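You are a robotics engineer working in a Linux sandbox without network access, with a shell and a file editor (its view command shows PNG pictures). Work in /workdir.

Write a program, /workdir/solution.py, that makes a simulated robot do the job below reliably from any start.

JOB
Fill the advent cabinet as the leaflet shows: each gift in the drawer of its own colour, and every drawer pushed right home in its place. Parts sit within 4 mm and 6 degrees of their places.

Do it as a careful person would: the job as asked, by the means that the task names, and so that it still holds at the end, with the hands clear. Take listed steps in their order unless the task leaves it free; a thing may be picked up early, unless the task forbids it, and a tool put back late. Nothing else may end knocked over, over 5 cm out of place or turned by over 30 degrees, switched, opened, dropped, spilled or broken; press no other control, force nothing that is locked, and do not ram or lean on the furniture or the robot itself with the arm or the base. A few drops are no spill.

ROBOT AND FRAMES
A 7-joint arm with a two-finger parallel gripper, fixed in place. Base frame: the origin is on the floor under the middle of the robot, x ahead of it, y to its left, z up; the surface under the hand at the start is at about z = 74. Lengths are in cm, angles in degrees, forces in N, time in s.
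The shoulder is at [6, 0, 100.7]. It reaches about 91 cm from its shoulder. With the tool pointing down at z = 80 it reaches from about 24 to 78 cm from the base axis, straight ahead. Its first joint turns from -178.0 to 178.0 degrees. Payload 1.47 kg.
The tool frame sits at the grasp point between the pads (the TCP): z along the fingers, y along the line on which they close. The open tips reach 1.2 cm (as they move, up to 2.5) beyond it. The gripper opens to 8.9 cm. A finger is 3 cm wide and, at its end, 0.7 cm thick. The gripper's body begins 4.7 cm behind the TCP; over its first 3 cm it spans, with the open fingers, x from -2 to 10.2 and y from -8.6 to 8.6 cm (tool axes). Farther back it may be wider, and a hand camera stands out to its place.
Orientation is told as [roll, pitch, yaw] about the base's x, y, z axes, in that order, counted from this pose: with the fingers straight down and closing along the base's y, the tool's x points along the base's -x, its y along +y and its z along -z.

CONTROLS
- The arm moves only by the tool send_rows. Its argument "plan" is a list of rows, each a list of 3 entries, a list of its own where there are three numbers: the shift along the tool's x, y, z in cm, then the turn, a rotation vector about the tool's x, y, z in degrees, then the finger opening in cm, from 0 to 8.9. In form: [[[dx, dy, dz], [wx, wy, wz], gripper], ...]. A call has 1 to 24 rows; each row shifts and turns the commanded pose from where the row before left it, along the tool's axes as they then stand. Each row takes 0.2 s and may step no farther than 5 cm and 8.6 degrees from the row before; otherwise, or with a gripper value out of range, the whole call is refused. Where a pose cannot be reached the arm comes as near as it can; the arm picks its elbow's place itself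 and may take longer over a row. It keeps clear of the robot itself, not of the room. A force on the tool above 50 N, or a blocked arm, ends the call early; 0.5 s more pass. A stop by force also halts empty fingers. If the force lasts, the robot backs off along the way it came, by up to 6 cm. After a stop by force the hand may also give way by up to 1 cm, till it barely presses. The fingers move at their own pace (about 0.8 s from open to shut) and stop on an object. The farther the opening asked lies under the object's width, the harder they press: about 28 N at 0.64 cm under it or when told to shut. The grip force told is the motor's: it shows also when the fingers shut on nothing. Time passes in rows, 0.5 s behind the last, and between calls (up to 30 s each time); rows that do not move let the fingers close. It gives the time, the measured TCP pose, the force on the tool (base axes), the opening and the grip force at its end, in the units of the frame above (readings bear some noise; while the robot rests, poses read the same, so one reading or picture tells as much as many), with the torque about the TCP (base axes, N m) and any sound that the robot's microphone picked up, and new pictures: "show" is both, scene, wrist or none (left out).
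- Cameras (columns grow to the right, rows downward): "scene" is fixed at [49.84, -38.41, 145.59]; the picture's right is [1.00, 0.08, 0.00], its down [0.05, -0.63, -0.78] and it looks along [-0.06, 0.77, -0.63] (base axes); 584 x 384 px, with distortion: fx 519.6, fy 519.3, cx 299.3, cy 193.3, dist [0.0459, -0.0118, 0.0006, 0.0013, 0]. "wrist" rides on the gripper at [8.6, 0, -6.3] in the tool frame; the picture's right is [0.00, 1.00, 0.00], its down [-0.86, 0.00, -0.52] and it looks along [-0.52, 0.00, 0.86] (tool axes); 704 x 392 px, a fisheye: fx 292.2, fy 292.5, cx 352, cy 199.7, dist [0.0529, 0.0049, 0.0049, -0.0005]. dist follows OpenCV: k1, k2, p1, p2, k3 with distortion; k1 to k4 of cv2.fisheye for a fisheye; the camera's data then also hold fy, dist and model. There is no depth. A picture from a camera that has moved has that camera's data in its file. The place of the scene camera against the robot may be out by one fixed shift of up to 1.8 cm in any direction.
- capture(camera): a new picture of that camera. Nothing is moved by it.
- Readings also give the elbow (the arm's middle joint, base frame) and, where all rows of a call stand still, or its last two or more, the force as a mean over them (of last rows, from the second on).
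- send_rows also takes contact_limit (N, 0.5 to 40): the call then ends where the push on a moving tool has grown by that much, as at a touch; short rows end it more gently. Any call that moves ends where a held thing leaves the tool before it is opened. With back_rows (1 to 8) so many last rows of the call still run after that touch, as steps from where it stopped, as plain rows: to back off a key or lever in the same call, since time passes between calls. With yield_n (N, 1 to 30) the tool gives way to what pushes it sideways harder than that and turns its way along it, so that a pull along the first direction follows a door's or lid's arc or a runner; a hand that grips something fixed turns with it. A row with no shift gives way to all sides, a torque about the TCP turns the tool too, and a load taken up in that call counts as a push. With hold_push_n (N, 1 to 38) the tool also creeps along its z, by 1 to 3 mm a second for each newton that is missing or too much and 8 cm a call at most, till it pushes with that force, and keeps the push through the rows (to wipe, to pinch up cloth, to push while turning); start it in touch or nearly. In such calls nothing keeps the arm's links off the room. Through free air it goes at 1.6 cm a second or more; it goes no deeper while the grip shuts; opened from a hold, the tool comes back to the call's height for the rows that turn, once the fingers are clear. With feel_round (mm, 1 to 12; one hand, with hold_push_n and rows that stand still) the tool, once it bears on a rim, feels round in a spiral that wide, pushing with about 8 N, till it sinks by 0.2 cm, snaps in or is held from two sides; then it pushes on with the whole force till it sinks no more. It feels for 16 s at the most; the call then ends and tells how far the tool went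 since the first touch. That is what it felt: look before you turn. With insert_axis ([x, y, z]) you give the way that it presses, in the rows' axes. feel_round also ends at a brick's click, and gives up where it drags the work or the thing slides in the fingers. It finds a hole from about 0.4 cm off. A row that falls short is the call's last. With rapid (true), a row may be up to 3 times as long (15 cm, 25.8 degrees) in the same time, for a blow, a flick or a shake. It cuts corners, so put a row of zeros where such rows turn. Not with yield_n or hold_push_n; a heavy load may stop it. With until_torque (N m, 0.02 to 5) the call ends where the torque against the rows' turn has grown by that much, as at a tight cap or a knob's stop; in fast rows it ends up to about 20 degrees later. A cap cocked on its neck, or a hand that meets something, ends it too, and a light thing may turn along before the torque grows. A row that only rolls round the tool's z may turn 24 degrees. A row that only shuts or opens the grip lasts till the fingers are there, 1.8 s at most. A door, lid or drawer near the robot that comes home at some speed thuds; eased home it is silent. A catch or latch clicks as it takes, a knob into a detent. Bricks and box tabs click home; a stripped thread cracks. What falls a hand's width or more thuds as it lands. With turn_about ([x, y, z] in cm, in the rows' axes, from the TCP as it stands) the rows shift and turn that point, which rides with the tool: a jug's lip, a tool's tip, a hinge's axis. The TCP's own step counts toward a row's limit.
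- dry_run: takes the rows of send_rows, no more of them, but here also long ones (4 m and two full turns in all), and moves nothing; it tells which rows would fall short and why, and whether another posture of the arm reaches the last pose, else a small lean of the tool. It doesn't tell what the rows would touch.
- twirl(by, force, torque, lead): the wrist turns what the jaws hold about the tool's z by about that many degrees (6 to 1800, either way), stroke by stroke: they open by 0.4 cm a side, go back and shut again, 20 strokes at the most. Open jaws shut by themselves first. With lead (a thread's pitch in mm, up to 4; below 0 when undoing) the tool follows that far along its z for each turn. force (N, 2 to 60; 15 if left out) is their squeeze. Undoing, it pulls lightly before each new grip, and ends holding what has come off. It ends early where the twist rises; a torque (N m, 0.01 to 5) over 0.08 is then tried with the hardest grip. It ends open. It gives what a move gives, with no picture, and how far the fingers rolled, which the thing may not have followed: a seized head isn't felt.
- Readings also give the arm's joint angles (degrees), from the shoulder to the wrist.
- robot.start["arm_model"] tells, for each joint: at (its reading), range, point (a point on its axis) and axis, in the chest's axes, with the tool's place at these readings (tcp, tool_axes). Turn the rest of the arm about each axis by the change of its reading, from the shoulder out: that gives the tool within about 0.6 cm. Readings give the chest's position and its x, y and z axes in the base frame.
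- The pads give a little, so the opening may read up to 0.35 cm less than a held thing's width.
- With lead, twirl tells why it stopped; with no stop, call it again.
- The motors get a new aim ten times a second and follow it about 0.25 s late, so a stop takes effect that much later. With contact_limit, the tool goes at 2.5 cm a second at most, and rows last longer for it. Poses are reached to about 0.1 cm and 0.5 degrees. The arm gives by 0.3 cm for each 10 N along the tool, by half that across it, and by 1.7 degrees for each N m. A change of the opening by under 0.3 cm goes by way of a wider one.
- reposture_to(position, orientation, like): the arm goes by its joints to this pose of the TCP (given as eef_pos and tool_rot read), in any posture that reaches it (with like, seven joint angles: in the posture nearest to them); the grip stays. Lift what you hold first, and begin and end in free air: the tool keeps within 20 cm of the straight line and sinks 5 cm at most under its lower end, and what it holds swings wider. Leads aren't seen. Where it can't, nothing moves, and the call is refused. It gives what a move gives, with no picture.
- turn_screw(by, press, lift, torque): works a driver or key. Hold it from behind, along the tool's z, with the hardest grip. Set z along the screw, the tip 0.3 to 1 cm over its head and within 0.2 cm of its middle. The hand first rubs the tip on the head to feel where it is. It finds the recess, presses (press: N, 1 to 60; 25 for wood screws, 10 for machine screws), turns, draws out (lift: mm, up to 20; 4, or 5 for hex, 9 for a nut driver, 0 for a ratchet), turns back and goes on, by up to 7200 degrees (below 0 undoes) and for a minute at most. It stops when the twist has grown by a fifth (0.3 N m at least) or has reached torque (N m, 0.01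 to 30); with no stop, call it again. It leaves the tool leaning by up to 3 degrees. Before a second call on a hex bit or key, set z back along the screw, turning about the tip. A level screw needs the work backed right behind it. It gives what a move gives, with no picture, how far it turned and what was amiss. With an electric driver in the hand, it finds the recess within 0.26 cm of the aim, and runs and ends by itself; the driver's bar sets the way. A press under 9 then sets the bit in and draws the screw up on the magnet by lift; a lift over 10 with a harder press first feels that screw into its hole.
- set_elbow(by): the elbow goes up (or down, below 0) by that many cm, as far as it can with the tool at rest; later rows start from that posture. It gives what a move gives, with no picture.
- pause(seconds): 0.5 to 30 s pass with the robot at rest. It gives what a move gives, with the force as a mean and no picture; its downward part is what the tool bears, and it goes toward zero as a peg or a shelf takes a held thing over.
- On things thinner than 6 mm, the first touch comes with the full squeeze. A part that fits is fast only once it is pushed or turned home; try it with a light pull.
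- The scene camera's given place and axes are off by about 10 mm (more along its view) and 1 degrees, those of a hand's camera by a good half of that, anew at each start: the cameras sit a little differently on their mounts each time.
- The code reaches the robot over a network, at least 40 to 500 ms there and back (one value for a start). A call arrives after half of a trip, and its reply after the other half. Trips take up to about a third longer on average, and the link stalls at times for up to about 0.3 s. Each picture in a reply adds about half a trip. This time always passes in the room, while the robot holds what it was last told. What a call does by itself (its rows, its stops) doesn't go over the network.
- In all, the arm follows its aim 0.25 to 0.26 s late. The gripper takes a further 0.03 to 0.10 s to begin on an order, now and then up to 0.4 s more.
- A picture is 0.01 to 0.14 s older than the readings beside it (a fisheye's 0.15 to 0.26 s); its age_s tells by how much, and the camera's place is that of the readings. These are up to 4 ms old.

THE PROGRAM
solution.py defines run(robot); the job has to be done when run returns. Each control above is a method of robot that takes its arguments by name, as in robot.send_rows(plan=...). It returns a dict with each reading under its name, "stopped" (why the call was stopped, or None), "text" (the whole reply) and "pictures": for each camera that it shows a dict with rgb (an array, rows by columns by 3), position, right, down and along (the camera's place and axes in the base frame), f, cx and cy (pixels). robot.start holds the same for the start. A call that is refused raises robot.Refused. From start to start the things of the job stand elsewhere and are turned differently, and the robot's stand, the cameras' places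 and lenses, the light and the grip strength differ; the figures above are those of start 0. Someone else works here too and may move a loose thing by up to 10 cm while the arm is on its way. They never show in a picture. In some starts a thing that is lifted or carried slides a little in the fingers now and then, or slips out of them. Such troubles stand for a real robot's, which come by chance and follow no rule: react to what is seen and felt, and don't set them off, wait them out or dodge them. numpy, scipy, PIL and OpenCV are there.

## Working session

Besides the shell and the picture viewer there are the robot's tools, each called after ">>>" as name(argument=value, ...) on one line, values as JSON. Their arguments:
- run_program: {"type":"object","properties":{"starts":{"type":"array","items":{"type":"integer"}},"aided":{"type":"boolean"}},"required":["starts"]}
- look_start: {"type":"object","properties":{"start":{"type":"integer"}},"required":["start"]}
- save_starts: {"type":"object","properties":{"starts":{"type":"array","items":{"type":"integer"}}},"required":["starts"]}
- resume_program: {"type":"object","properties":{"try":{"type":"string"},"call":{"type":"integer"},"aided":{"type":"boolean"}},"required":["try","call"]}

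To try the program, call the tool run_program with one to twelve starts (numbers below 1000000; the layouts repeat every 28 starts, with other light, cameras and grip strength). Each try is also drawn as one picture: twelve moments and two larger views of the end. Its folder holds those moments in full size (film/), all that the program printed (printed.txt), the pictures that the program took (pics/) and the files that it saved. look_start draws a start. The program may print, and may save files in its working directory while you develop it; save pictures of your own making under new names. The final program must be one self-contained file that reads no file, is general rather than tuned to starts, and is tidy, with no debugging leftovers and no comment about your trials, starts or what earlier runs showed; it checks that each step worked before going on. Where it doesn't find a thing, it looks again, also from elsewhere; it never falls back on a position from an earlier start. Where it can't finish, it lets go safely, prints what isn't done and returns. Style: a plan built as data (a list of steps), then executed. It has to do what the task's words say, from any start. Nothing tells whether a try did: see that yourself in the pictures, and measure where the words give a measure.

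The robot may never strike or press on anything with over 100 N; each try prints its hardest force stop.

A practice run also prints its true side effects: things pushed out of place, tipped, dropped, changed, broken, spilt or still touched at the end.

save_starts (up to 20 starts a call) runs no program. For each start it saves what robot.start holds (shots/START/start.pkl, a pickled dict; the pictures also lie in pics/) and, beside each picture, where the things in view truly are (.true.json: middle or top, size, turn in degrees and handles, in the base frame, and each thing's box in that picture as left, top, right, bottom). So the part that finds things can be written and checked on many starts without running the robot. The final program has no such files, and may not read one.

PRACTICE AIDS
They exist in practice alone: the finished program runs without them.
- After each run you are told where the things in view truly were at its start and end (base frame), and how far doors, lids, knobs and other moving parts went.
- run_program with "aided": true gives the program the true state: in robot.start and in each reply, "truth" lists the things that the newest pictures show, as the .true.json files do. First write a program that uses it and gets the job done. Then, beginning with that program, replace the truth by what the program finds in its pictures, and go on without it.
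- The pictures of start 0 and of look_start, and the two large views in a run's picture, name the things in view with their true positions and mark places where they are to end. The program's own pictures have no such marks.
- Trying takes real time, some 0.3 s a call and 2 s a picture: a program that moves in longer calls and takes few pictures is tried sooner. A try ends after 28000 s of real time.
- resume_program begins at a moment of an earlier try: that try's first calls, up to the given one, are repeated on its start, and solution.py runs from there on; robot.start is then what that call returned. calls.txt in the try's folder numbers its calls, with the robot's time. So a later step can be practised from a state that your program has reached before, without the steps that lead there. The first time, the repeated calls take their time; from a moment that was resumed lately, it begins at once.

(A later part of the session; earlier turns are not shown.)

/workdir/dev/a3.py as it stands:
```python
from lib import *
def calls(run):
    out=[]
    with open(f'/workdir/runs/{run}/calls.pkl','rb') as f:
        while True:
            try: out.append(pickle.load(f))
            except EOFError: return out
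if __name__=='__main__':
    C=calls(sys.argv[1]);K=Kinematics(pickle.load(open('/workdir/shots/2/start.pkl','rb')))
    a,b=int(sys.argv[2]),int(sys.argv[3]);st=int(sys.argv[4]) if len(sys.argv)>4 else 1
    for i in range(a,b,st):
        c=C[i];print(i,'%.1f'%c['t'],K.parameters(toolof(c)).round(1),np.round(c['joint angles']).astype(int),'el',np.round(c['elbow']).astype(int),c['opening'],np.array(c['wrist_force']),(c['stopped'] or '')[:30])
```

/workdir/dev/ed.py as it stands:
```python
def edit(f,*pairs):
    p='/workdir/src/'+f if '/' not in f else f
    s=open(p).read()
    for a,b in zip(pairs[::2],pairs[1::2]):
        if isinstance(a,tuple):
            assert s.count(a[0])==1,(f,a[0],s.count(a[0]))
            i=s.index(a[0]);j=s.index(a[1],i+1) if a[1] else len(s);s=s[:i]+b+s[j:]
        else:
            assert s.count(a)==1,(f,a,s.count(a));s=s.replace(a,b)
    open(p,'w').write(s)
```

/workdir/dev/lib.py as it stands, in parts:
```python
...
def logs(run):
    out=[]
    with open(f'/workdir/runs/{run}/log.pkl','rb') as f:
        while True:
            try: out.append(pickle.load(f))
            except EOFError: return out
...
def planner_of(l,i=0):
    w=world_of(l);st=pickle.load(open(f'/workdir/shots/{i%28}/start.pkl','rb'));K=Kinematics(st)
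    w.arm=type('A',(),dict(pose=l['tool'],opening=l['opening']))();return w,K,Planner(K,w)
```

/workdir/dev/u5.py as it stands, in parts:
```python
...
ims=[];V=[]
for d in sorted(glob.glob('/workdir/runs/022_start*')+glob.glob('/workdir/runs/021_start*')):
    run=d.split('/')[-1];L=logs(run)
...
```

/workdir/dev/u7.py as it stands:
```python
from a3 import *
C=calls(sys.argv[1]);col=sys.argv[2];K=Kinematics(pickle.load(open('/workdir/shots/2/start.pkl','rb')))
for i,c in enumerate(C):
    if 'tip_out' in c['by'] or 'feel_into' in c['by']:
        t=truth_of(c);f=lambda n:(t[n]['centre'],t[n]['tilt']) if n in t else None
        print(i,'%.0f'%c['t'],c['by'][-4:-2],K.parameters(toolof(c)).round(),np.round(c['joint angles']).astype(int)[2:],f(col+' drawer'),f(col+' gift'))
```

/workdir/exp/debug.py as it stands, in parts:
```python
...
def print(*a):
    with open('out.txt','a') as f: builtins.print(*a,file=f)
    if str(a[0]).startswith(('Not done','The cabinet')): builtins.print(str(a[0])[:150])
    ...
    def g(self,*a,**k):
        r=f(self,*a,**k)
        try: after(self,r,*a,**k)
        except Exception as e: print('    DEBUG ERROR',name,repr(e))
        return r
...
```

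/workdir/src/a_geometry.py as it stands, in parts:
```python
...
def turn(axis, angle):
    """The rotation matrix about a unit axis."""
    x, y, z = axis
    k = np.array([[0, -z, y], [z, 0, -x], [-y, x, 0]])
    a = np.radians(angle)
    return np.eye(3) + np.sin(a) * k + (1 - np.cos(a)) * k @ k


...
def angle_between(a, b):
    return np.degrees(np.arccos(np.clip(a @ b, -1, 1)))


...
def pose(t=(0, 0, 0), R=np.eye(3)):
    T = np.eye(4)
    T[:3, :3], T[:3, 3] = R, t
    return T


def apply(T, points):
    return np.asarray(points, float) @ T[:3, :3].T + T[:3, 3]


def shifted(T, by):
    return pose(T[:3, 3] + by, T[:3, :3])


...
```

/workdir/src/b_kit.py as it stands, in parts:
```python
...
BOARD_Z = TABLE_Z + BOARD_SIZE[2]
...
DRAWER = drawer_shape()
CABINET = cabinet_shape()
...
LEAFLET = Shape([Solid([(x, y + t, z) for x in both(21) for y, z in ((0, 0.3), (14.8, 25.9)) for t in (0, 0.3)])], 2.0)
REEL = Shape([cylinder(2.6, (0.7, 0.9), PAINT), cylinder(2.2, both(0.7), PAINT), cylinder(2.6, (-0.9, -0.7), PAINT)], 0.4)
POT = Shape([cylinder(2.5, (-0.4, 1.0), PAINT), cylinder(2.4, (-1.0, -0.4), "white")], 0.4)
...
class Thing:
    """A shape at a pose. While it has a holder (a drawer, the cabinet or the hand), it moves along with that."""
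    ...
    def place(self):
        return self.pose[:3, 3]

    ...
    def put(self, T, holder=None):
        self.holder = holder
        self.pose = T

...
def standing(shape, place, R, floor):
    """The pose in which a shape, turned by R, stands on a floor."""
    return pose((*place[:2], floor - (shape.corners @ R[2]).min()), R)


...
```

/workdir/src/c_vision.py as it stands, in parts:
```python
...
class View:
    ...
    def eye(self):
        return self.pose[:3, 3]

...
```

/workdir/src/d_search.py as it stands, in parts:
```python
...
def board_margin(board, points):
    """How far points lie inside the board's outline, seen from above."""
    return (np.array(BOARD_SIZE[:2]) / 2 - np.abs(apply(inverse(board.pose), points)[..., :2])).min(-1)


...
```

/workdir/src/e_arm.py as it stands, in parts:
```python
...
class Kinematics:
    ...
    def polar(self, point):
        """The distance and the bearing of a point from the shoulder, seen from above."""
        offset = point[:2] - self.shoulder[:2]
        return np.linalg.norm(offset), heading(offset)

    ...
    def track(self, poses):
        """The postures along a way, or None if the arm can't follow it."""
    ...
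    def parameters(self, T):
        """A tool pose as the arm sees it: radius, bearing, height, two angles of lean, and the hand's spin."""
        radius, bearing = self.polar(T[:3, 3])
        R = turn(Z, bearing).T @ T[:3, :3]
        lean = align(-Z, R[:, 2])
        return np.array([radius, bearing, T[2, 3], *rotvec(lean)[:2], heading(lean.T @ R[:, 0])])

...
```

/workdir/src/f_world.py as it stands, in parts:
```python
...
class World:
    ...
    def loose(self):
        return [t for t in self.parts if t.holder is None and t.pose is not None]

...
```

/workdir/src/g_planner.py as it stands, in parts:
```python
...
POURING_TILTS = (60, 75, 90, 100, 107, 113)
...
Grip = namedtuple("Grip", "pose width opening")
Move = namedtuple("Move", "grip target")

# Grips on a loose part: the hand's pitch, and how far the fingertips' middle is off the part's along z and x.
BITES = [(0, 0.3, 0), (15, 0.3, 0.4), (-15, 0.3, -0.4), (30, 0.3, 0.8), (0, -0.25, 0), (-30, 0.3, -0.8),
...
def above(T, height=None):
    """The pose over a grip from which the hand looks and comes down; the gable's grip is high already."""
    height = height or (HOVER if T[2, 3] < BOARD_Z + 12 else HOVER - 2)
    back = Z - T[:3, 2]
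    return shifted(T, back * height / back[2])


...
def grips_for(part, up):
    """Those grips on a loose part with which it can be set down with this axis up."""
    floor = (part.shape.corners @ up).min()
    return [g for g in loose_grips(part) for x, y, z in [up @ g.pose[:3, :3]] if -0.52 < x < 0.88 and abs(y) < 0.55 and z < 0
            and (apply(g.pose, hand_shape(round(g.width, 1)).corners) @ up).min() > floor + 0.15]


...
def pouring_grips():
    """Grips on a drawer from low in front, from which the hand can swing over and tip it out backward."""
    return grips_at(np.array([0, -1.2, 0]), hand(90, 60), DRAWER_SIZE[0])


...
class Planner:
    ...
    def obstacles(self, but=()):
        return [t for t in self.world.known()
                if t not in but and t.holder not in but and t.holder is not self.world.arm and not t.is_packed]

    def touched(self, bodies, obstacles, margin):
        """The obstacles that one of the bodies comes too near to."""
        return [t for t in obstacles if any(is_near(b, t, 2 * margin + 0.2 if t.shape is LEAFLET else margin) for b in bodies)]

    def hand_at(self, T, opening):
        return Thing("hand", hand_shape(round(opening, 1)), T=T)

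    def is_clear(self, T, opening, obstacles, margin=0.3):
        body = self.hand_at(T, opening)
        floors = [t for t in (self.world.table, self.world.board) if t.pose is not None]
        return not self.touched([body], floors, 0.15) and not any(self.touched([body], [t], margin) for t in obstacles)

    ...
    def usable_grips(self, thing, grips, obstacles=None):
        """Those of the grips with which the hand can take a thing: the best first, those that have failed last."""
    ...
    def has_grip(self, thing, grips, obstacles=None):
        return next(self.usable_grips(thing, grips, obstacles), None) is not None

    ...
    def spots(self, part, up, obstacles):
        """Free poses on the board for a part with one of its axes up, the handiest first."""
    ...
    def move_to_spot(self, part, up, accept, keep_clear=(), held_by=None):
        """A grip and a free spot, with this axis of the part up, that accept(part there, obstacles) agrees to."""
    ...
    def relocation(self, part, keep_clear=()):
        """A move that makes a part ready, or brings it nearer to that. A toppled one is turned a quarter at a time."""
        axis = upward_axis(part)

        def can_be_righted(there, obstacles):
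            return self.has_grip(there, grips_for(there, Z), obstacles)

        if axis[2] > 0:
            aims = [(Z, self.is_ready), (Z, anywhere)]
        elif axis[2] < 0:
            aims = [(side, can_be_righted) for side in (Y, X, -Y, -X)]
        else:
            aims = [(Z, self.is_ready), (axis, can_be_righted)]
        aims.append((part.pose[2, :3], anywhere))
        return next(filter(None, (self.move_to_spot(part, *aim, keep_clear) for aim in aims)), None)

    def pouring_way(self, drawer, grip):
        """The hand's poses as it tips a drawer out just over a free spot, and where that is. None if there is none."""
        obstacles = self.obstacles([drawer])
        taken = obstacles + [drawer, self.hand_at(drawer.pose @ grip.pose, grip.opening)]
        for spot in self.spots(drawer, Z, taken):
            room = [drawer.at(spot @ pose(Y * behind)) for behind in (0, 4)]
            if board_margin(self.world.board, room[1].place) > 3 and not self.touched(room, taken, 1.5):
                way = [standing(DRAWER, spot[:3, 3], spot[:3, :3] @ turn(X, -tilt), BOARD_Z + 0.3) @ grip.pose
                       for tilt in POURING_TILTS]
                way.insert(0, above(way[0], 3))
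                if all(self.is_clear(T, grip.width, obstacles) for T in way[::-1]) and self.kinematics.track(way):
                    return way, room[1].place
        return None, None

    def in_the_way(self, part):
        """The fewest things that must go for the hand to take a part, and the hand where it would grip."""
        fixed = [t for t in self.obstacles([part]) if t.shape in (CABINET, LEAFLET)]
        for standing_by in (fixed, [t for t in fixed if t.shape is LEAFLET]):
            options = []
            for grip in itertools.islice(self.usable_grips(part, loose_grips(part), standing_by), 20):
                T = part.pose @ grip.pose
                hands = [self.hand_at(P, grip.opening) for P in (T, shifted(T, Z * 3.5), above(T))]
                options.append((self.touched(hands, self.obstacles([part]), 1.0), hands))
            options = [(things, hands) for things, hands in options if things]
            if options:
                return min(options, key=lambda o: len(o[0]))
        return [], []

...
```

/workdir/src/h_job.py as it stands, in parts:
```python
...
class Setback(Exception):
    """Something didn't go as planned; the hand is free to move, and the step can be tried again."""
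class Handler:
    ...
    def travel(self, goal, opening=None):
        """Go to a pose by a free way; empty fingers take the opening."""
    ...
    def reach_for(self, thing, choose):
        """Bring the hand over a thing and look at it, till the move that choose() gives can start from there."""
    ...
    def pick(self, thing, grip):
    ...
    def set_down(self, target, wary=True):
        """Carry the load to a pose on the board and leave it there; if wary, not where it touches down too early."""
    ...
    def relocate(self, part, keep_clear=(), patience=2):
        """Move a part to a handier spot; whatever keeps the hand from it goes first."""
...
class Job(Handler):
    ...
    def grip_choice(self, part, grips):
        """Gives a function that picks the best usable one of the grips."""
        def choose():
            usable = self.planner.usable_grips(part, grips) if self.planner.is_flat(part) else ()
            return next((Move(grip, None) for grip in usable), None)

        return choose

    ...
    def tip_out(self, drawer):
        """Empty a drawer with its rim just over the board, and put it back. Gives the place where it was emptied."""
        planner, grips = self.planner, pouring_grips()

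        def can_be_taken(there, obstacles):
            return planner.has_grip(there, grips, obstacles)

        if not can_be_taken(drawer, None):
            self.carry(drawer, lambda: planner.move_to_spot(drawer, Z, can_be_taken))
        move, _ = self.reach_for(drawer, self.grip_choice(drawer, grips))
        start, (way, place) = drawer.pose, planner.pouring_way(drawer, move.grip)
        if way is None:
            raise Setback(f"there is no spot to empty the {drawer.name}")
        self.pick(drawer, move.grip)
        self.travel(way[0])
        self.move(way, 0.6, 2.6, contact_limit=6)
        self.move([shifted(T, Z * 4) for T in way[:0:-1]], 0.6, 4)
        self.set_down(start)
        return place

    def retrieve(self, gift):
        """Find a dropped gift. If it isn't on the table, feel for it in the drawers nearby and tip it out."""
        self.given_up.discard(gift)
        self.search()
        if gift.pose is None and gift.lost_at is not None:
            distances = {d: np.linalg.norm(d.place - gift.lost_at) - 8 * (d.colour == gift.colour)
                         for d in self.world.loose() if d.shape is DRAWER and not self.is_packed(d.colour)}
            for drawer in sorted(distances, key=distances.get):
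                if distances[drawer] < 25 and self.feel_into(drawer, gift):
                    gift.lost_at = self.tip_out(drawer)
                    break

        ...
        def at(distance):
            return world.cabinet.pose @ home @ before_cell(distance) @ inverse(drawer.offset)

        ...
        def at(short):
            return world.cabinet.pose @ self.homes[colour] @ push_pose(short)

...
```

```bash
cd /workdir/dev; for s in 9 11; do echo == $s; grep -v "NOT FOUND" ../runs/024_start$s/out.txt | uniq | cut -c1-150 | head -60; done; python u7.py 024_start9 green | cut -c1-200 | tail -22
```

```text
== 9
    [5 c15] reposture
    [6 c16] cam [ 8.75 -0.06 -6.79] [-24.81 -24.94  87.34] missing [] odd [('blue drawer', 12), ('orange gift', 26)]
    [7 c24] picked red drawer op 5.59 of 5.60 [51. 49. 81.  0.  0. 85.]
    [7 c28] set down [35.31 36.3  76.7 ]
  setback the red gift can't be gripped as it lies
    [11 c39] reposture
    [12 c44] picked green gift op 2.39 of 2.40 [  51.   22.   80.    4.  -14. -165.]
    [12 c47] dropped green into pink
    [21 c69] reposture
    [22 c72] reposture
    [25 c79] reposture
    [28 c88] reposture
    [29 c89] seat green gift [-0.83 -1.17] -1 sc 0.30
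    [32 c98] reposture
    [38 c111] reposture
    [41 c118] reposture
    [44 c127] reposture
    [46 c130] find pink drawer [59.45 -7.05 76.7 ] tilt 0 [0.72 0.19 0.05 2.  ]
    [46 c132] t402 row 18: touch  F [-0.5 -0.5  0.3] q  feel_into
    [48 c138] find pink drawer [59.41 -7.1  76.7 ] tilt 0 [0.71 0.27 0.   1.74]
    [48 c143] picked pink drawer op 4.81 of 4.80 [ 52. -10.  80.  51. -31.  59.]
    [48 c151] t463 row 13: touch  F [-0.5 -0.1  0.3] q  feel_down
    [48 c153] set down [59.41 -7.1  76.7 ]
    [51 c162] reposture
    [55 c169] find green gift [35.3  22.95 75.8 ] tilt 180 [ 0.61 -0.39  0.08  1.  ]
    [57 c175] find green gift [35.26 23.03 75.8 ] tilt 180 [ 0.77 -0.36  0.08  2.  ]
    [57 c179] picked green gift op 2.39 of 2.40 [  37.   36.   80.   27.  -13. -115.]
    [57 c181] t556 row 14: touch  F [ 0.8 -0.1  0.3] q  feel_down
    [57 c183] set down [40.87 15.4  76.1 ]
    [58 c186] find green gift [40.87 15.38 76.1 ] tilt 90 [ 0.91 -0.43  0.    1.  ]
    [58 c190] picked green gift op 2.39 of 2.40 [38. 20. 80. 60. -6. 84.]
    [58 c193] t592 row 12: touch  F [ 0.1 -0.5  0.5] q  feel_down
    [58 c195] set down [50.34 13.86 75.8 ]
    [59 c201] picked green gift op 2.4 of 2.40 [ 47.  17.  80.   0.  -0. -30.]
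    [60 c203] load green gift 0.14 0.0 [-0.03  0.    2.56]
    [60 c207] packed green True
  setback the yellow gift can't be gripped as it lies
    [64 c215] real 795 cpu 200
== 11
    [5 c15] reposture
    [6 c16] cam [ 8.4   0.18 -6.29] [-23.98 -23.76  87.11] missing [] odd [('cabinet', 2), ('blue drawer', 8), ('red gift', 32)]
    [7 c23] picked purple drawer op 4.81 of 4.80 [ 63.  46.  80.  -0.   0. -39.]
    [7 c28] set down [26.63 46.91 76.7 ]
    [8 c31] cab [ 0.04 -0.  ] 0.00 sup 0.86
    [8 c36] picked cabinet op 0.39 of 0.40 [ 72.  58.  92.   8. -11.  33.]
    [8 c41] set down [38.21 55.2  74.9 ]
    [9 c44] cab [0.04 0.16] 0.05 sup 0.84
  setback the teal gift can't be gripped as it lies
    [15 c56] find blue drawer [ 3.46 68.44 76.29] tilt 8 [0.93 0.25 0.03 2.  ]
    [15 c60] picked blue drawer op 5.58 of 5.60 [69. 92. 81. -5.  0.  1.]
    [15 c64] set down [26.25 56.45 76.7 ]
    [16 c71] picked blue gift op 2.49 of 2.52 [ 64.  89.  80. -27.  13.  65.]
    [16 c75] set down [ 6.31 60.07 76.01]
    [17 c77] find blue gift [ 6.19 60.02 76.01] tilt 90 [ 0.84 -0.07  0.32  1.  ]
    [17 c81] picked blue gift op 2.52 of 2.52 [ 60.  90.  80.  -0.  -0. -42.]
    [17 c84] dropped blue into blue
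    [28 c109] reposture
    [30 c114] reposture
    [34 c123] seat blue gift [ 0.45 -0.96] -39 sc 0.42
    [42 c143] reposture
    [43 c146] reposture
    [46 c153] reposture
    [50 c163] t518 row 15: touch  F [ 0.1 -0.2  0.4] q  feel_into
    [51 c171] picked blue drawer op 4.79 of 4.80 [ 60.  70.  81. -15.  -3. -80.]
    [51 c173] t550 row 12: touch  F [-0.6  0.1  0.4] q  feel_down
    [51 c175] set down [38.33 32.17 76.7 ]
  setback there is no spot to empty the blue drawer
    [54 c183] seat blue gift [-0.57 -1.55] 44 sc 0.46
    [62 c202] reposture
    [63 c205] reposture
    [66 c212] reposture
    [73 c237] t733 row 14: touch  F [0.7 0.4 1.3] q  feel_into
    [73 c241] reposture
  setback there is no spot to empty the blue drawer
    [76 c248] seat blue gift [ 0.53 -0.99] -38 sc 0.50
    [84 c267] reposture
    [85 c270] reposture
    [88 c277] reposture
    [95 c302] t918 row 14: touch  F [-0.8 -1.1  1.3] q  feel_into
    [95 c306] reposture
  setback there is no spot to empty the blue drawer
    [98 c313] seat blue gift [-0.25 -1.39] -4 sc 0.41
    [106 c332] reposture
    [107 c335] reposture
    [110 c342] reposture
    [117 c367] t1099 row 15: touch  F [ 0.2  0.4 -0.1] q  feel_into
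    [117 c371] reposture
  setback there is no spot to empty the blue drawer
    [119 c375] packed blue False
  setback the red gift can't be gripped as it lies
    [123 c380] real 1180 cpu 234
131 398 ['travel', 'move'] [ 54.  -8.  82.  -0.  -0. -34.] [ -1 112   0  45  34] ([54.2, 4.0, 76.7], 0) ([59.4, -6.9, 76.2], 0)
132 402 ['feel_into', 'move'] [ 54.  -7.  80.  -0.  -0. -35.] [ -1 112   1  42  34] ([54.2, 4.0, 76.7], 0) ([59.4, -6.9, 76.2], 0)
133 404 ['feel_into', 'move'] [ 54.  -8.  86.  -0.  -0. -34.] [ -1 110   0  50  34] ([54.2, 4.0, 76.7], 0) ([59.4, -6.9, 76.2], 0)
134 409 ['travel', 'move'] [ 50. -14.  85.  53. -28.  62.] [  16  127   74   57 -140] ([54.2, 4.0, 76.7], 0) ([59.4, -6.9, 76.2], 0)
135 411 ['travel', 'set_grip'] [ 50. -14.  85.  53. -27.  62.] [  16  127   74   57 -140] ([54.2, 4.0, 76.7], 0) ([59.4, -6.9, 76.2], 0)
136 412 ['look', 'picture'] [ 50. -14.  85.  53. -27.  62.] [  16  127   74   57 -140] ([54.2, 4.0, 76.7], 0) ([59.4, -6.9, 76.2], 0)
138 415 ['look', 'picture'] [ 56. -17.  87.  55. -25.  65.] [  14  113   68   60 -132] ([54.2, 4.0, 76.7], 0) ([59.4, -6.9, 76.2], 0)
139 421 ['travel', 'move'] [ 50. -14.  85.  54. -27.  63.] [  15  127   74   58 -140] ([54.2, 4.0, 76.7], 0) ([59.4, -6.9, 76.2], 0)
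140 426 ['feel_down', 'move'] [ 52. -10.  78.  51. -31.  59.] [  19  123   80   49 -148] ([54.2, 4.0, 76.7], 0) ([59.4, -6.9, 76.2], 0)
141 427 ['pick', 'settle'] [ 52. -10.  78.  51. -31.  59.] [  19  123   80   49 -148] ([54.2, 4.0, 76.7], 0) ([59.4, -6.9, 76.2], 0)
142 428 ['pick', 'set_grip'] [ 52. -10.  78.  51. -31.  59.] [  19  123   80   50 -148] ([54.2, 4.0, 76.7], 0) ([59.4, -6.9, 76.2], 0)
143 430 ['pick', 'move'] [ 52. -10.  80.  51. -31.  59.] [  19  124   79   50 -146] ([54.2, 4.0, 76.7], 0) ([59.4, -6.9, 78.0], 0)
144 436 ['travel', 'move'] [ 40.  35.  95.  -9.   1. -94.] [ 71 130  39  72  64] ([54.2, 4.0, 76.7], 0) ([40.4, 21.9, 90.0], 51)
145 438 ['travel', 'move'] [  38.   43.   85.    0.   -0. -121.] [ 81 141  55  63  80] ([54.2, 4.0, 76.7], 0) ([34.7, 25.2, 80.1], 60)
146 444 ['tip_out', 'move'] [  37.   39.   81.   37.  -20. -118.] [ 91 151  79  59  37] ([54.2, 4.0, 76.7], 0) ([34.7, 25.9, 77.1], 102)
147 445 ['tip_out', 'move'] [  37.   39.   81.   47.  -24. -117.] [106 150  84  72  26] ([54.2, 4.0, 76.7], 0) ([35.3, 22.9, 75.8], 180)
148 450 ['tip_out', 'move'] [  38.   43.   86.    0.   -0. -121.] [ 80 140  55  66  80] ([54.2, 4.0, 76.7], 0) ([35.3, 22.9, 75.8], 180)
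149 458 ['travel', 'move'] [ 51. -10.  95.  45. -35.  52.] [ -33  133   77   54 -123] ([54.2, 4.0, 76.7], 0) ([35.3, 22.9, 75.8], 180)
150 460 ['travel', 'move'] [ 51. -13.  82.  53. -29.  61.] [ -34  124   90   73 -146] ([54.2, 4.0, 76.7], 0) ([35.3, 22.9, 75.8], 180)
151 463 ['feel_down', 'move'] [ 52. -10.  78.  52. -31.  59.] [ -30  123   95   72 -149] ([54.2, 4.0, 76.7], 0) ([35.3, 22.9, 75.8], 180)
152 465 ['let_go', 'set_grip'] [ 52. -10.  78.  51. -31.  59.] [ -30  123   95   72 -149] ([54.2, 4.0, 76.7], 0) ([35.3, 22.9, 75.8], 180)
153 466 ['set_down', 'move'] [ 50. -14.  85.  53. -27.  63.] [ -35  126   85   73 -143] ([54.2, 4.0, 76.7], 0) ([35.3, 22.9, 75.8], 180)
```

```bash
cd /workdir/dev; cat > u8.py <<'E'
from a3 import *
for run,k,name in (('024_start9',8,'red gift'),('024_start4',8,'yellow gift'),('024_start2',-1,'yellow gift'),('024_start2',-1,'purple gift'),('024_start11',11,'teal gift')):
    L=logs(run);w,K,P=planner_of(L[k],int(run[9:]));g=w.N[name];ob=P.obstacles([g])
    G=grips_for(g,Y);U=list(P.usable_grips(g,G))
    print(run,name,np.round(K.polar(g.place)),'z %.1f'%g.place[2],'grips',len(G),'usable',len(U),'free',len(list(P.usable_grips(g,G,[]))),'any spot',P.move_to_spot(g,Y,anywhere) is not None, sorted({(round(angle_between(x.pose[:3,2],-Z)),round(x.pose[1,0],1)) for x in G}))
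run='024_start11';L=logs(run);w,K,P=planner_of(L[52],11);dr=w.N['blue drawer'];grip=pouring_grips()[0];obstacles=P.obstacles([dr]);taken=obstacles+[dr,P.hand_at(dr.pose@grip.pose,grip.opening)];c=Counter()
for spot in P.spots(dr,Z,taken):
    room=[dr.at(spot@pose(Y*b)) for b in (0,4)]
    if board_margin(w.board,room[1].place)<=3: c['margin']+=1;continue
    if P.touched(room,taken,1.5): c['room']+=1;continue
    way=[standing(DRAWER,spot[:3,3],spot[:3,:3]@turn(X,-t),BOARD_Z+0.3)@grip.pose for t in POURING_TILTS];way.insert(0,above(way[0],3))
    bad=[i for i,T in enumerate(way) if not P.is_clear(T,grip.width,obstacles)]
    c['clear%s'%bad if bad else 'track' if not K.track(way) else 'ok']+=1
print(c)
E
timeout 500 python u8.py | cut -c1-400
```

```text
024_start9 red gift [49. 31.] z 75.8 grips 4 usable 0 free 2 any spot False [(30, np.float64(0.9)), (60, np.float64(-0.5))]
024_start4 yellow gift [68. 90.] z 75.0 grips 4 usable 0 free 0 any spot False [(30, np.float64(0.9)), (60, np.float64(-0.5))]
024_start2 yellow gift [51. 61.] z 75.9 grips 4 usable 0 free 2 any spot False [(30, np.float64(0.9)), (60, np.float64(-0.5))]
024_start2 purple gift [51. 55.] z 75.8 grips 4 usable 0 free 2 any spot False [(30, np.float64(0.9)), (60, np.float64(-0.5))]
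024_start11 teal gift [48. 84.] z 75.0 grips 4 usable 0 free 0 any spot False [(30, np.float64(0.9)), (60, np.float64(-0.5))]
Counter({'room': 80, 'margin': 5, 'clear[1, 2, 3, 4, 5, 6]': 1, 'clear[2, 3, 4, 5, 6]': 1, 'clear[4, 5, 6]': 1})
```

```bash
cd /workdir/dev; cat > u3.py <<'E'
from a3 import *
def pw(P,drawer,grip,V):
    obstacles=P.obstacles([drawer]);taken=obstacles+[drawer,P.hand_at(drawer.pose@grip.pose,grip.opening)];n=0
    for spot in P.spots(drawer,Z,taken if V==0 else obstacles):
        if V==0: room=[drawer.at(spot@pose(Y*b)) for b in (0,4)];ok=board_margin(P.world.board,room[1].place)>3 and not P.touched(room,taken,1.5)
        else:
            land=Thing('l',REEL,T=standing(REEL,apply(spot,Y*3.5),np.eye(3),BOARD_Z))
            ok=board_margin(P.world.board,land.place)>2 and not P.touched([land],taken,2) and not P.touched([drawer.at(spot)],obstacles,1)
        if ok:
            way=[standing(DRAWER,spot[:3,3],spot[:3,:3]@turn(X,-t),BOARD_Z+0.3)@grip.pose for t in POURING_TILTS];way.insert(0,above(way[0],3))
            if all(P.is_clear(T,grip.width,obstacles) for T in way[::-1]) and P.kinematics.track(way):
                n+=1
                if n>=5: break
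    return n
cases=[('024_start11',52,'blue')]+[(d.split('/')[-1],None,'red') for d in sorted(glob.glob('/workdir/runs/022_start*'))]
for run,k,c in cases:
    L=logs(run);k=k or next(i for i,l in enumerate(L) if l['state']['red gift'][1]=='red drawer')
    w,K,P=planner_of(L[k],int(run[9:]));dr=w.N[c+' drawer'];g=pouring_grips();can=lambda t,o:P.has_grip(t,g,o)
    if not can(dr,None):
        m=P.move_to_spot(dr,Z,can)
        if m is None: print(run,'no pick');continue
        dr.put(m.target)
    print(run,[pw(P,dr,g[0],V) for V in (0,1)],flush=True)
E
timeout 550 python u3.py
```

```text
024_start11 [0, 0]
022_start28 [0, 3]
022_start29 [3, 5]
022_start31 [1, 5]
022_start32 [0, 3]
022_start34 [0, 2]
022_start35 [5, 5]
022_start37 [0, 4]
022_start39 [0, 0]
022_start40 no pick
022_start41 [0, 3]
022_start44 [0, 0]
022_start52 [0, 5]
```

```bash
cd /workdir/dev; cat > e1.py <<'E'
from ed import edit
edit('g_planner.py',('''    def pouring_way(self, drawer, grip):''','''    def in_the_way(self, part):'''),'''    def pouring(self, drawer, grip):
        """How to tip a drawer out just over the board with the fewest parts in the way; None if there is no spot."""
        fixed = [t for t in self.obstacles() if t.shape in (CABINET, LEAFLET)]
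        taking = [drawer, self.hand_at(drawer.pose @ grip.pose, grip.opening)]
        others, options = [t for t in self.world.loose() if t is not drawer], []
        for spot in self.spots(drawer, Z, fixed):
            landing = drawer.at(spot @ pose(Y * 3))
            if board_margin(self.world.board, landing.place) > 3 and not self.touched([landing], taking + fixed, 0.5):
                way = [standing(DRAWER, spot[:3, 3], spot[:3, :3] @ turn(X, -tilt), BOARD_Z + 0.3) @ grip.pose
                       for tilt in POURING_TILTS]
                room = [drawer.at(spot), landing, *(self.hand_at(T, grip.width) for T in way[::len(way) - 1])]
                crowd = self.touched(room, others, 0.7)
                options.append(Pouring([above(way[0], 3), *way], landing.place, room + taking, crowd))
        return next((o for o in sorted(options, key=lambda o: len(o.crowd))
                     if self.kinematics.track(o.way) and all(self.is_clear(T, grip.width, fixed) for T in o.way)), None)

''','''Move = namedtuple("Move", "grip target")
''','''Move = namedtuple("Move", "grip target")
Pouring = namedtuple("Pouring", "way landing room crowd")
''','''            aims = [(side, can_be_righted) for side in (Y, X, -Y, -X)]
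''','''            aims = [(turn(Z, a) @ Y, can_be_righted) for a in range(0, 360, 30 if part.shape in (REEL, POT) else 90)]
''')
edit('h_job.py',('''        move, _ = self.reach_for(drawer, self.grip_choice(drawer, grips))
        start, (way''','''    def retrieve(self, gift):'''),'''        pouring = planner.pouring(drawer, grips[0])
        if pouring is None:
            raise Setback(f"there is no spot to empty the {drawer.name}")
        for part in pouring.crowd:
            self.relocate(part, pouring.room)
        move, _ = self.reach_for(drawer, self.grip_choice(drawer, grips))
        start = drawer.pose
        self.pick(drawer, move.grip)
        self.travel(pouring.way[0])
        self.move(pouring.way, 0.6, 2.6, contact_limit=6)
        self.move([shifted(T, Z * 4) for T in pouring.way[:0:-1]], 0.6, 4)
        self.set_down(start)
        return pouring.landing

''')
E
python e1.py; cat > u3.py <<'E'
from a3 import *
cases=[('024_start11',52,'blue')]+[(d.split('/')[-1],None,'red') for d in sorted(glob.glob('/workdir/runs/022_start*'))]
for run,k,c in cases:
    L=logs(run);k=k or next(i for i,l in enumerate(L) if l['state']['red gift'][1]=='red drawer')
    w,K,P=planner_of(L[k],int(run[9:]));dr=w.N[c+' drawer'];g=pouring_grips();can=lambda t,o:P.has_grip(t,g,o)
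    if not can(dr,None):
        m=P.move_to_spot(dr,Z,can)
        if m is None: print(run,'no pick');continue
        dr.put(m.target)
    t=time.process_time();o=P.pouring(dr,g[0]);print(run,o and ([x.name for x in o.crowd],[P.relocation(x,o.room) is not None for x in o.crowd],K.parameters(o.way[-1]).round()),'%.0f'%(time.process_time()-t),flush=True)
E
timeout 550 python u3.py
```

```text
024_start11 (['green drawer'], [True], array([ 52.,  49.,  81.,  33.,  42., -38.])) 5
022_start28 ([], [], array([ 67.,  85.,  81., -47., -25., 118.])) 3
022_start29 ([], [], array([ 52.,  -7.,  81.,  52.,  11., -77.])) 2
022_start31 ([], [], array([ 44.,  59.,  81., -47., -24., 117.])) 2
022_start32 ([], [], array([ 43.,  58.,  81.,  52.,  12., -77.])) 3
022_start34 ([], [], array([ 54.,  78.,  81., -52.,  11.,  78.])) 3
022_start35 ([], [], array([ 52.,  90.,  81., -52.,  11.,  77.])) 2
022_start37 ([], [], array([ 43.,  16.,  81., -47., -24., 117.])) 3
022_start39 (['green drawer'], [True], array([ 52.,  49.,  81.,  33.,  42., -38.])) 5
022_start40 no pick
022_start41 ([], [], array([  43.,    2.,   81.,   47.,  -24., -117.])) 3
022_start44 (['blue gift'], [True], array([ 52.,  94.,  81., -52.,  11.,  78.])) 3
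022_start52 ([], [], array([ 51.,  29.,  81.,  52.,  12., -77.])) 3
```

```bash
cd /workdir; ls; wc -l src/*; cat dev/build.py; cat exp/tip.py; cat exp/debug.py
```

```text
dev
exp
pics
runs
shots
solution.py
src
start0
   178 src/a_geometry.py
    32 src/b2_hand.py
   166 src/b_kit.py
   315 src/c_vision.py
   251 src/d_search.py
   181 src/e_arm.py
   135 src/f_world.py
   341 src/g_planner.py
   671 src/h_job.py
  2270 total
import glob,sys
s=''.join(open(f).read() for f in sorted(glob.glob('/workdir/src/*.py'),key=lambda f:f.replace('_','!')))
for f in sys.argv[1:]: s+='\n'+open(f).read()
open('/workdir/solution.py','w').write(s.rstrip('\n')+'\n')

def run(robot):
    j=Job(robot);w=j.world;P=j.planner
    def attempt(f,*a):
        for _ in range(4):
            try: return f(*a) or True
            except Setback as e:
                print('  setback',e)
                try: j.regroup()
                except Setback as e: print('  setback2',e)
    attempt(j.survey);attempt(j.stand_cabinet)
    k=int(abs(robot.start['eef_pos'][0]*100))%3
    cases=[[('red','red',Y),('green','pink',Z)],[('yellow','yellow',Y),('purple','purple',Y)],[('teal','orange',Y),('blue','blue',Y)]]
    for c,into,up in cases[k]+cases[(k+1)%3][:1]:
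        g,d=w.gifts[c],w.drawers[into]
        def spoil():
            j.make_ready(d)
            if up is Y and g.tilt<45: j.carry(g,lambda:P.move_to_spot(g,Y,lambda t,o:P.has_grip(t,[x for x in loose_grips(t) if (t.pose@x.pose)[2,2]<-.99],o)))
            m,_=j.reach_for(g,lambda:next((Move(x,None) for x in P.usable_grips(g,[x for x in loose_grips(g) if (g.pose@x.pose)[2,2]<-.9])),None))
            j.pick(g,m.grip)
            T=pose(d.place+Z*3.6+j.arm.pose[:3,3]-g.place,j.arm.pose[:3,:3]);j.travel(T);j.arm.set_grip(j.arm.opening+1);j.load=None
            g.put(g.pose);g.lose();j.move([above(T)]);D('dropped',c,'into',into)
        if attempt(spoil):
            j.regroup();attempt(lambda:j.is_packed(c) or j.pack(c));D('packed',c,j.is_packed(c))
    j.withdraw()

import pickle, time, sys, traceback, builtins
np.set_printoptions(precision=2,suppress=True,linewidth=200)
def print(*a):
    with open('out.txt','a') as f: builtins.print(*a,file=f)
    if str(a[0]).startswith(('Not done','The cabinet')): builtins.print(str(a[0])[:150])
_LOG=[];_T0=time.time();_J=[None]
def _wrap(cls,name,after):
    f=getattr(cls,name)
    def g(self,*a,**k):
        r=f(self,*a,**k)
        try: after(self,r,*a,**k)
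        except Exception as e: print('    DEBUG ERROR',name,repr(e))
        return r
    setattr(cls,name,g)
def _state(w): return {t.name:(None if t.pose is None else t.pose.copy(),getattr(t.holder,'name','arm') if t.holder else None) for t in w.things}
def _pic(w,v):
    r=w.arm.reading;p=dict(r['pictures']['wrist']);p['rgb']=cv2.imencode('.png',p['rgb'])[1]
    fr=[f.name for f in traceback.extract_stack()[-7:-2] if f.name!='g']
    _LOG.append(dict(tag='>'.join(fr[-3:]),pic=p,tool=w.arm.pose,opening=r['opening'],truth=r.get('truth'),state=_state(w),mount=w.camera.mount.copy(),gain=w.camera.gain,t=r['t']))
    with open('log.pkl','ab') as f: pickle.dump(_LOG.pop(),f)
    _N[0]+=1
_N=[-1];_C=[0]
_wrap(World,'picture',_pic)
def D(*a): print(f'    [{_N[0]} c{_C[0]}]',*a)
def _note(arm,r,reading):
    _C[0]+=reading is not arm.robot.start
    odd=[k for k in reading if k.startswith('out of') or 'sound' in k or 'heard' in k]
    q=np.array(reading['joint angles'])
    if reading['stopped'] or odd: D('t%.0f'%reading['t'],(reading['stopped'] or '').replace('the force on the tool changed by as much as was asked','touch').replace('stopped in ','').split(';')[0][:90],[(k[:12],str(reading[k])[:80]) for k in odd] or '','F',np.array(reading['wrist_force']),'q',q.round() if odd else '',traceback.extract_stack()[-6].name)
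    with open('calls.pkl','ab') as f: pickle.dump({'by':[f.name for f in traceback.extract_stack()[:-2] if f.name!='g'][-7:],'wall':time.time(),'cpu':time.process_time(),**{k:v for k,v in reading.items() if k not in('pictures','text','arm_model')}},f)
_wrap(Arm,'note',_note)
def _find(w,r,t,views):
    if len(views)<5 and r and t.colour:
        o=w.besides(t);c=overlap(t,views,o)
        if c[0]<0.8 or t.tilt>1: D('find',t.name,t.place,'tilt %.0f'%t.tilt,np.array(c))
    elif not r: D('NOT FOUND',t.name,len(views))
_wrap(World,'find',_find)
_wrap(World,'follow_load',lambda w,r,l,v:D('load',l.name,'%.2f %.1f'%r,l.offset[:3,3]))
_fc=World.follow_cabinet
def _follow(w,v):
    b=w.cabinet.pose;_fc(w,v)
    if w.cabinet.pose is not None:
        d=inverse(b)@w.cabinet.pose;D('cab',d[:2,3],'%.2f'%heading(d[:3,0]),'sup %.2f'%edge_support(w.cabinet,[v],w.known(),tolerance=2))
World.follow_cabinet=_follow
_fs=find_seat
def find_seat(g,d,v):
    T,s=_fs(g,d,v);D('seat',g.name,T[:2,3],'%.0f sc %.2f'%(heading(T[:3,0]),s));return T,s
_wrap(World,'follow_drawer',lambda w,r,d,v:D('home',d.name,r,'%.2f'%(d.offset[1,3]-cell(0,0)[1,3]),'%.2f'%overlap(d,[v],w.besides(d))[0]))
_wrap(Handler,'pick',lambda h,r,t,g:D('picked',t.name,'op',h.arm.opening,'of %.2f'%g.width,h.kinematics.parameters(t.pose@g.pose).round()))
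_wrap(Handler,'set_down',lambda h,r,T,**k:D('set down',T[:3,3]))
_wrap(Job,'try_cell',lambda h,r,d,home:D('cell',r,np.array(h.arm.reading['wrist_force'])@h.world.cabinet.pose[:3,:3],'q',np.round(h.arm.reading['joint angles'])))
_wrap(Arm,'reposture',lambda a,r,T,q:D('reposture'))
def _dump(h,r): pickle.dump((_state(h.world),h.world.camera.mount),open('survey.pkl','wb'))
_wrap(Handler,'survey',_dump)
_wrap(Handler,'survey',lambda h,r:D('cam',h.world.camera.mount[:3,3],rotvec(h.world.camera.mount[:3,:3]),'missing',[t.name for t in h.world.missing()],'odd',[(t.name,round(t.tilt)) for t in h.world.known() if t.tilt>1]))
_run=run
def run(robot):
    _run(robot);D('real %.0f cpu %.0f'%(time.time()-_T0,time.process_time()))
```

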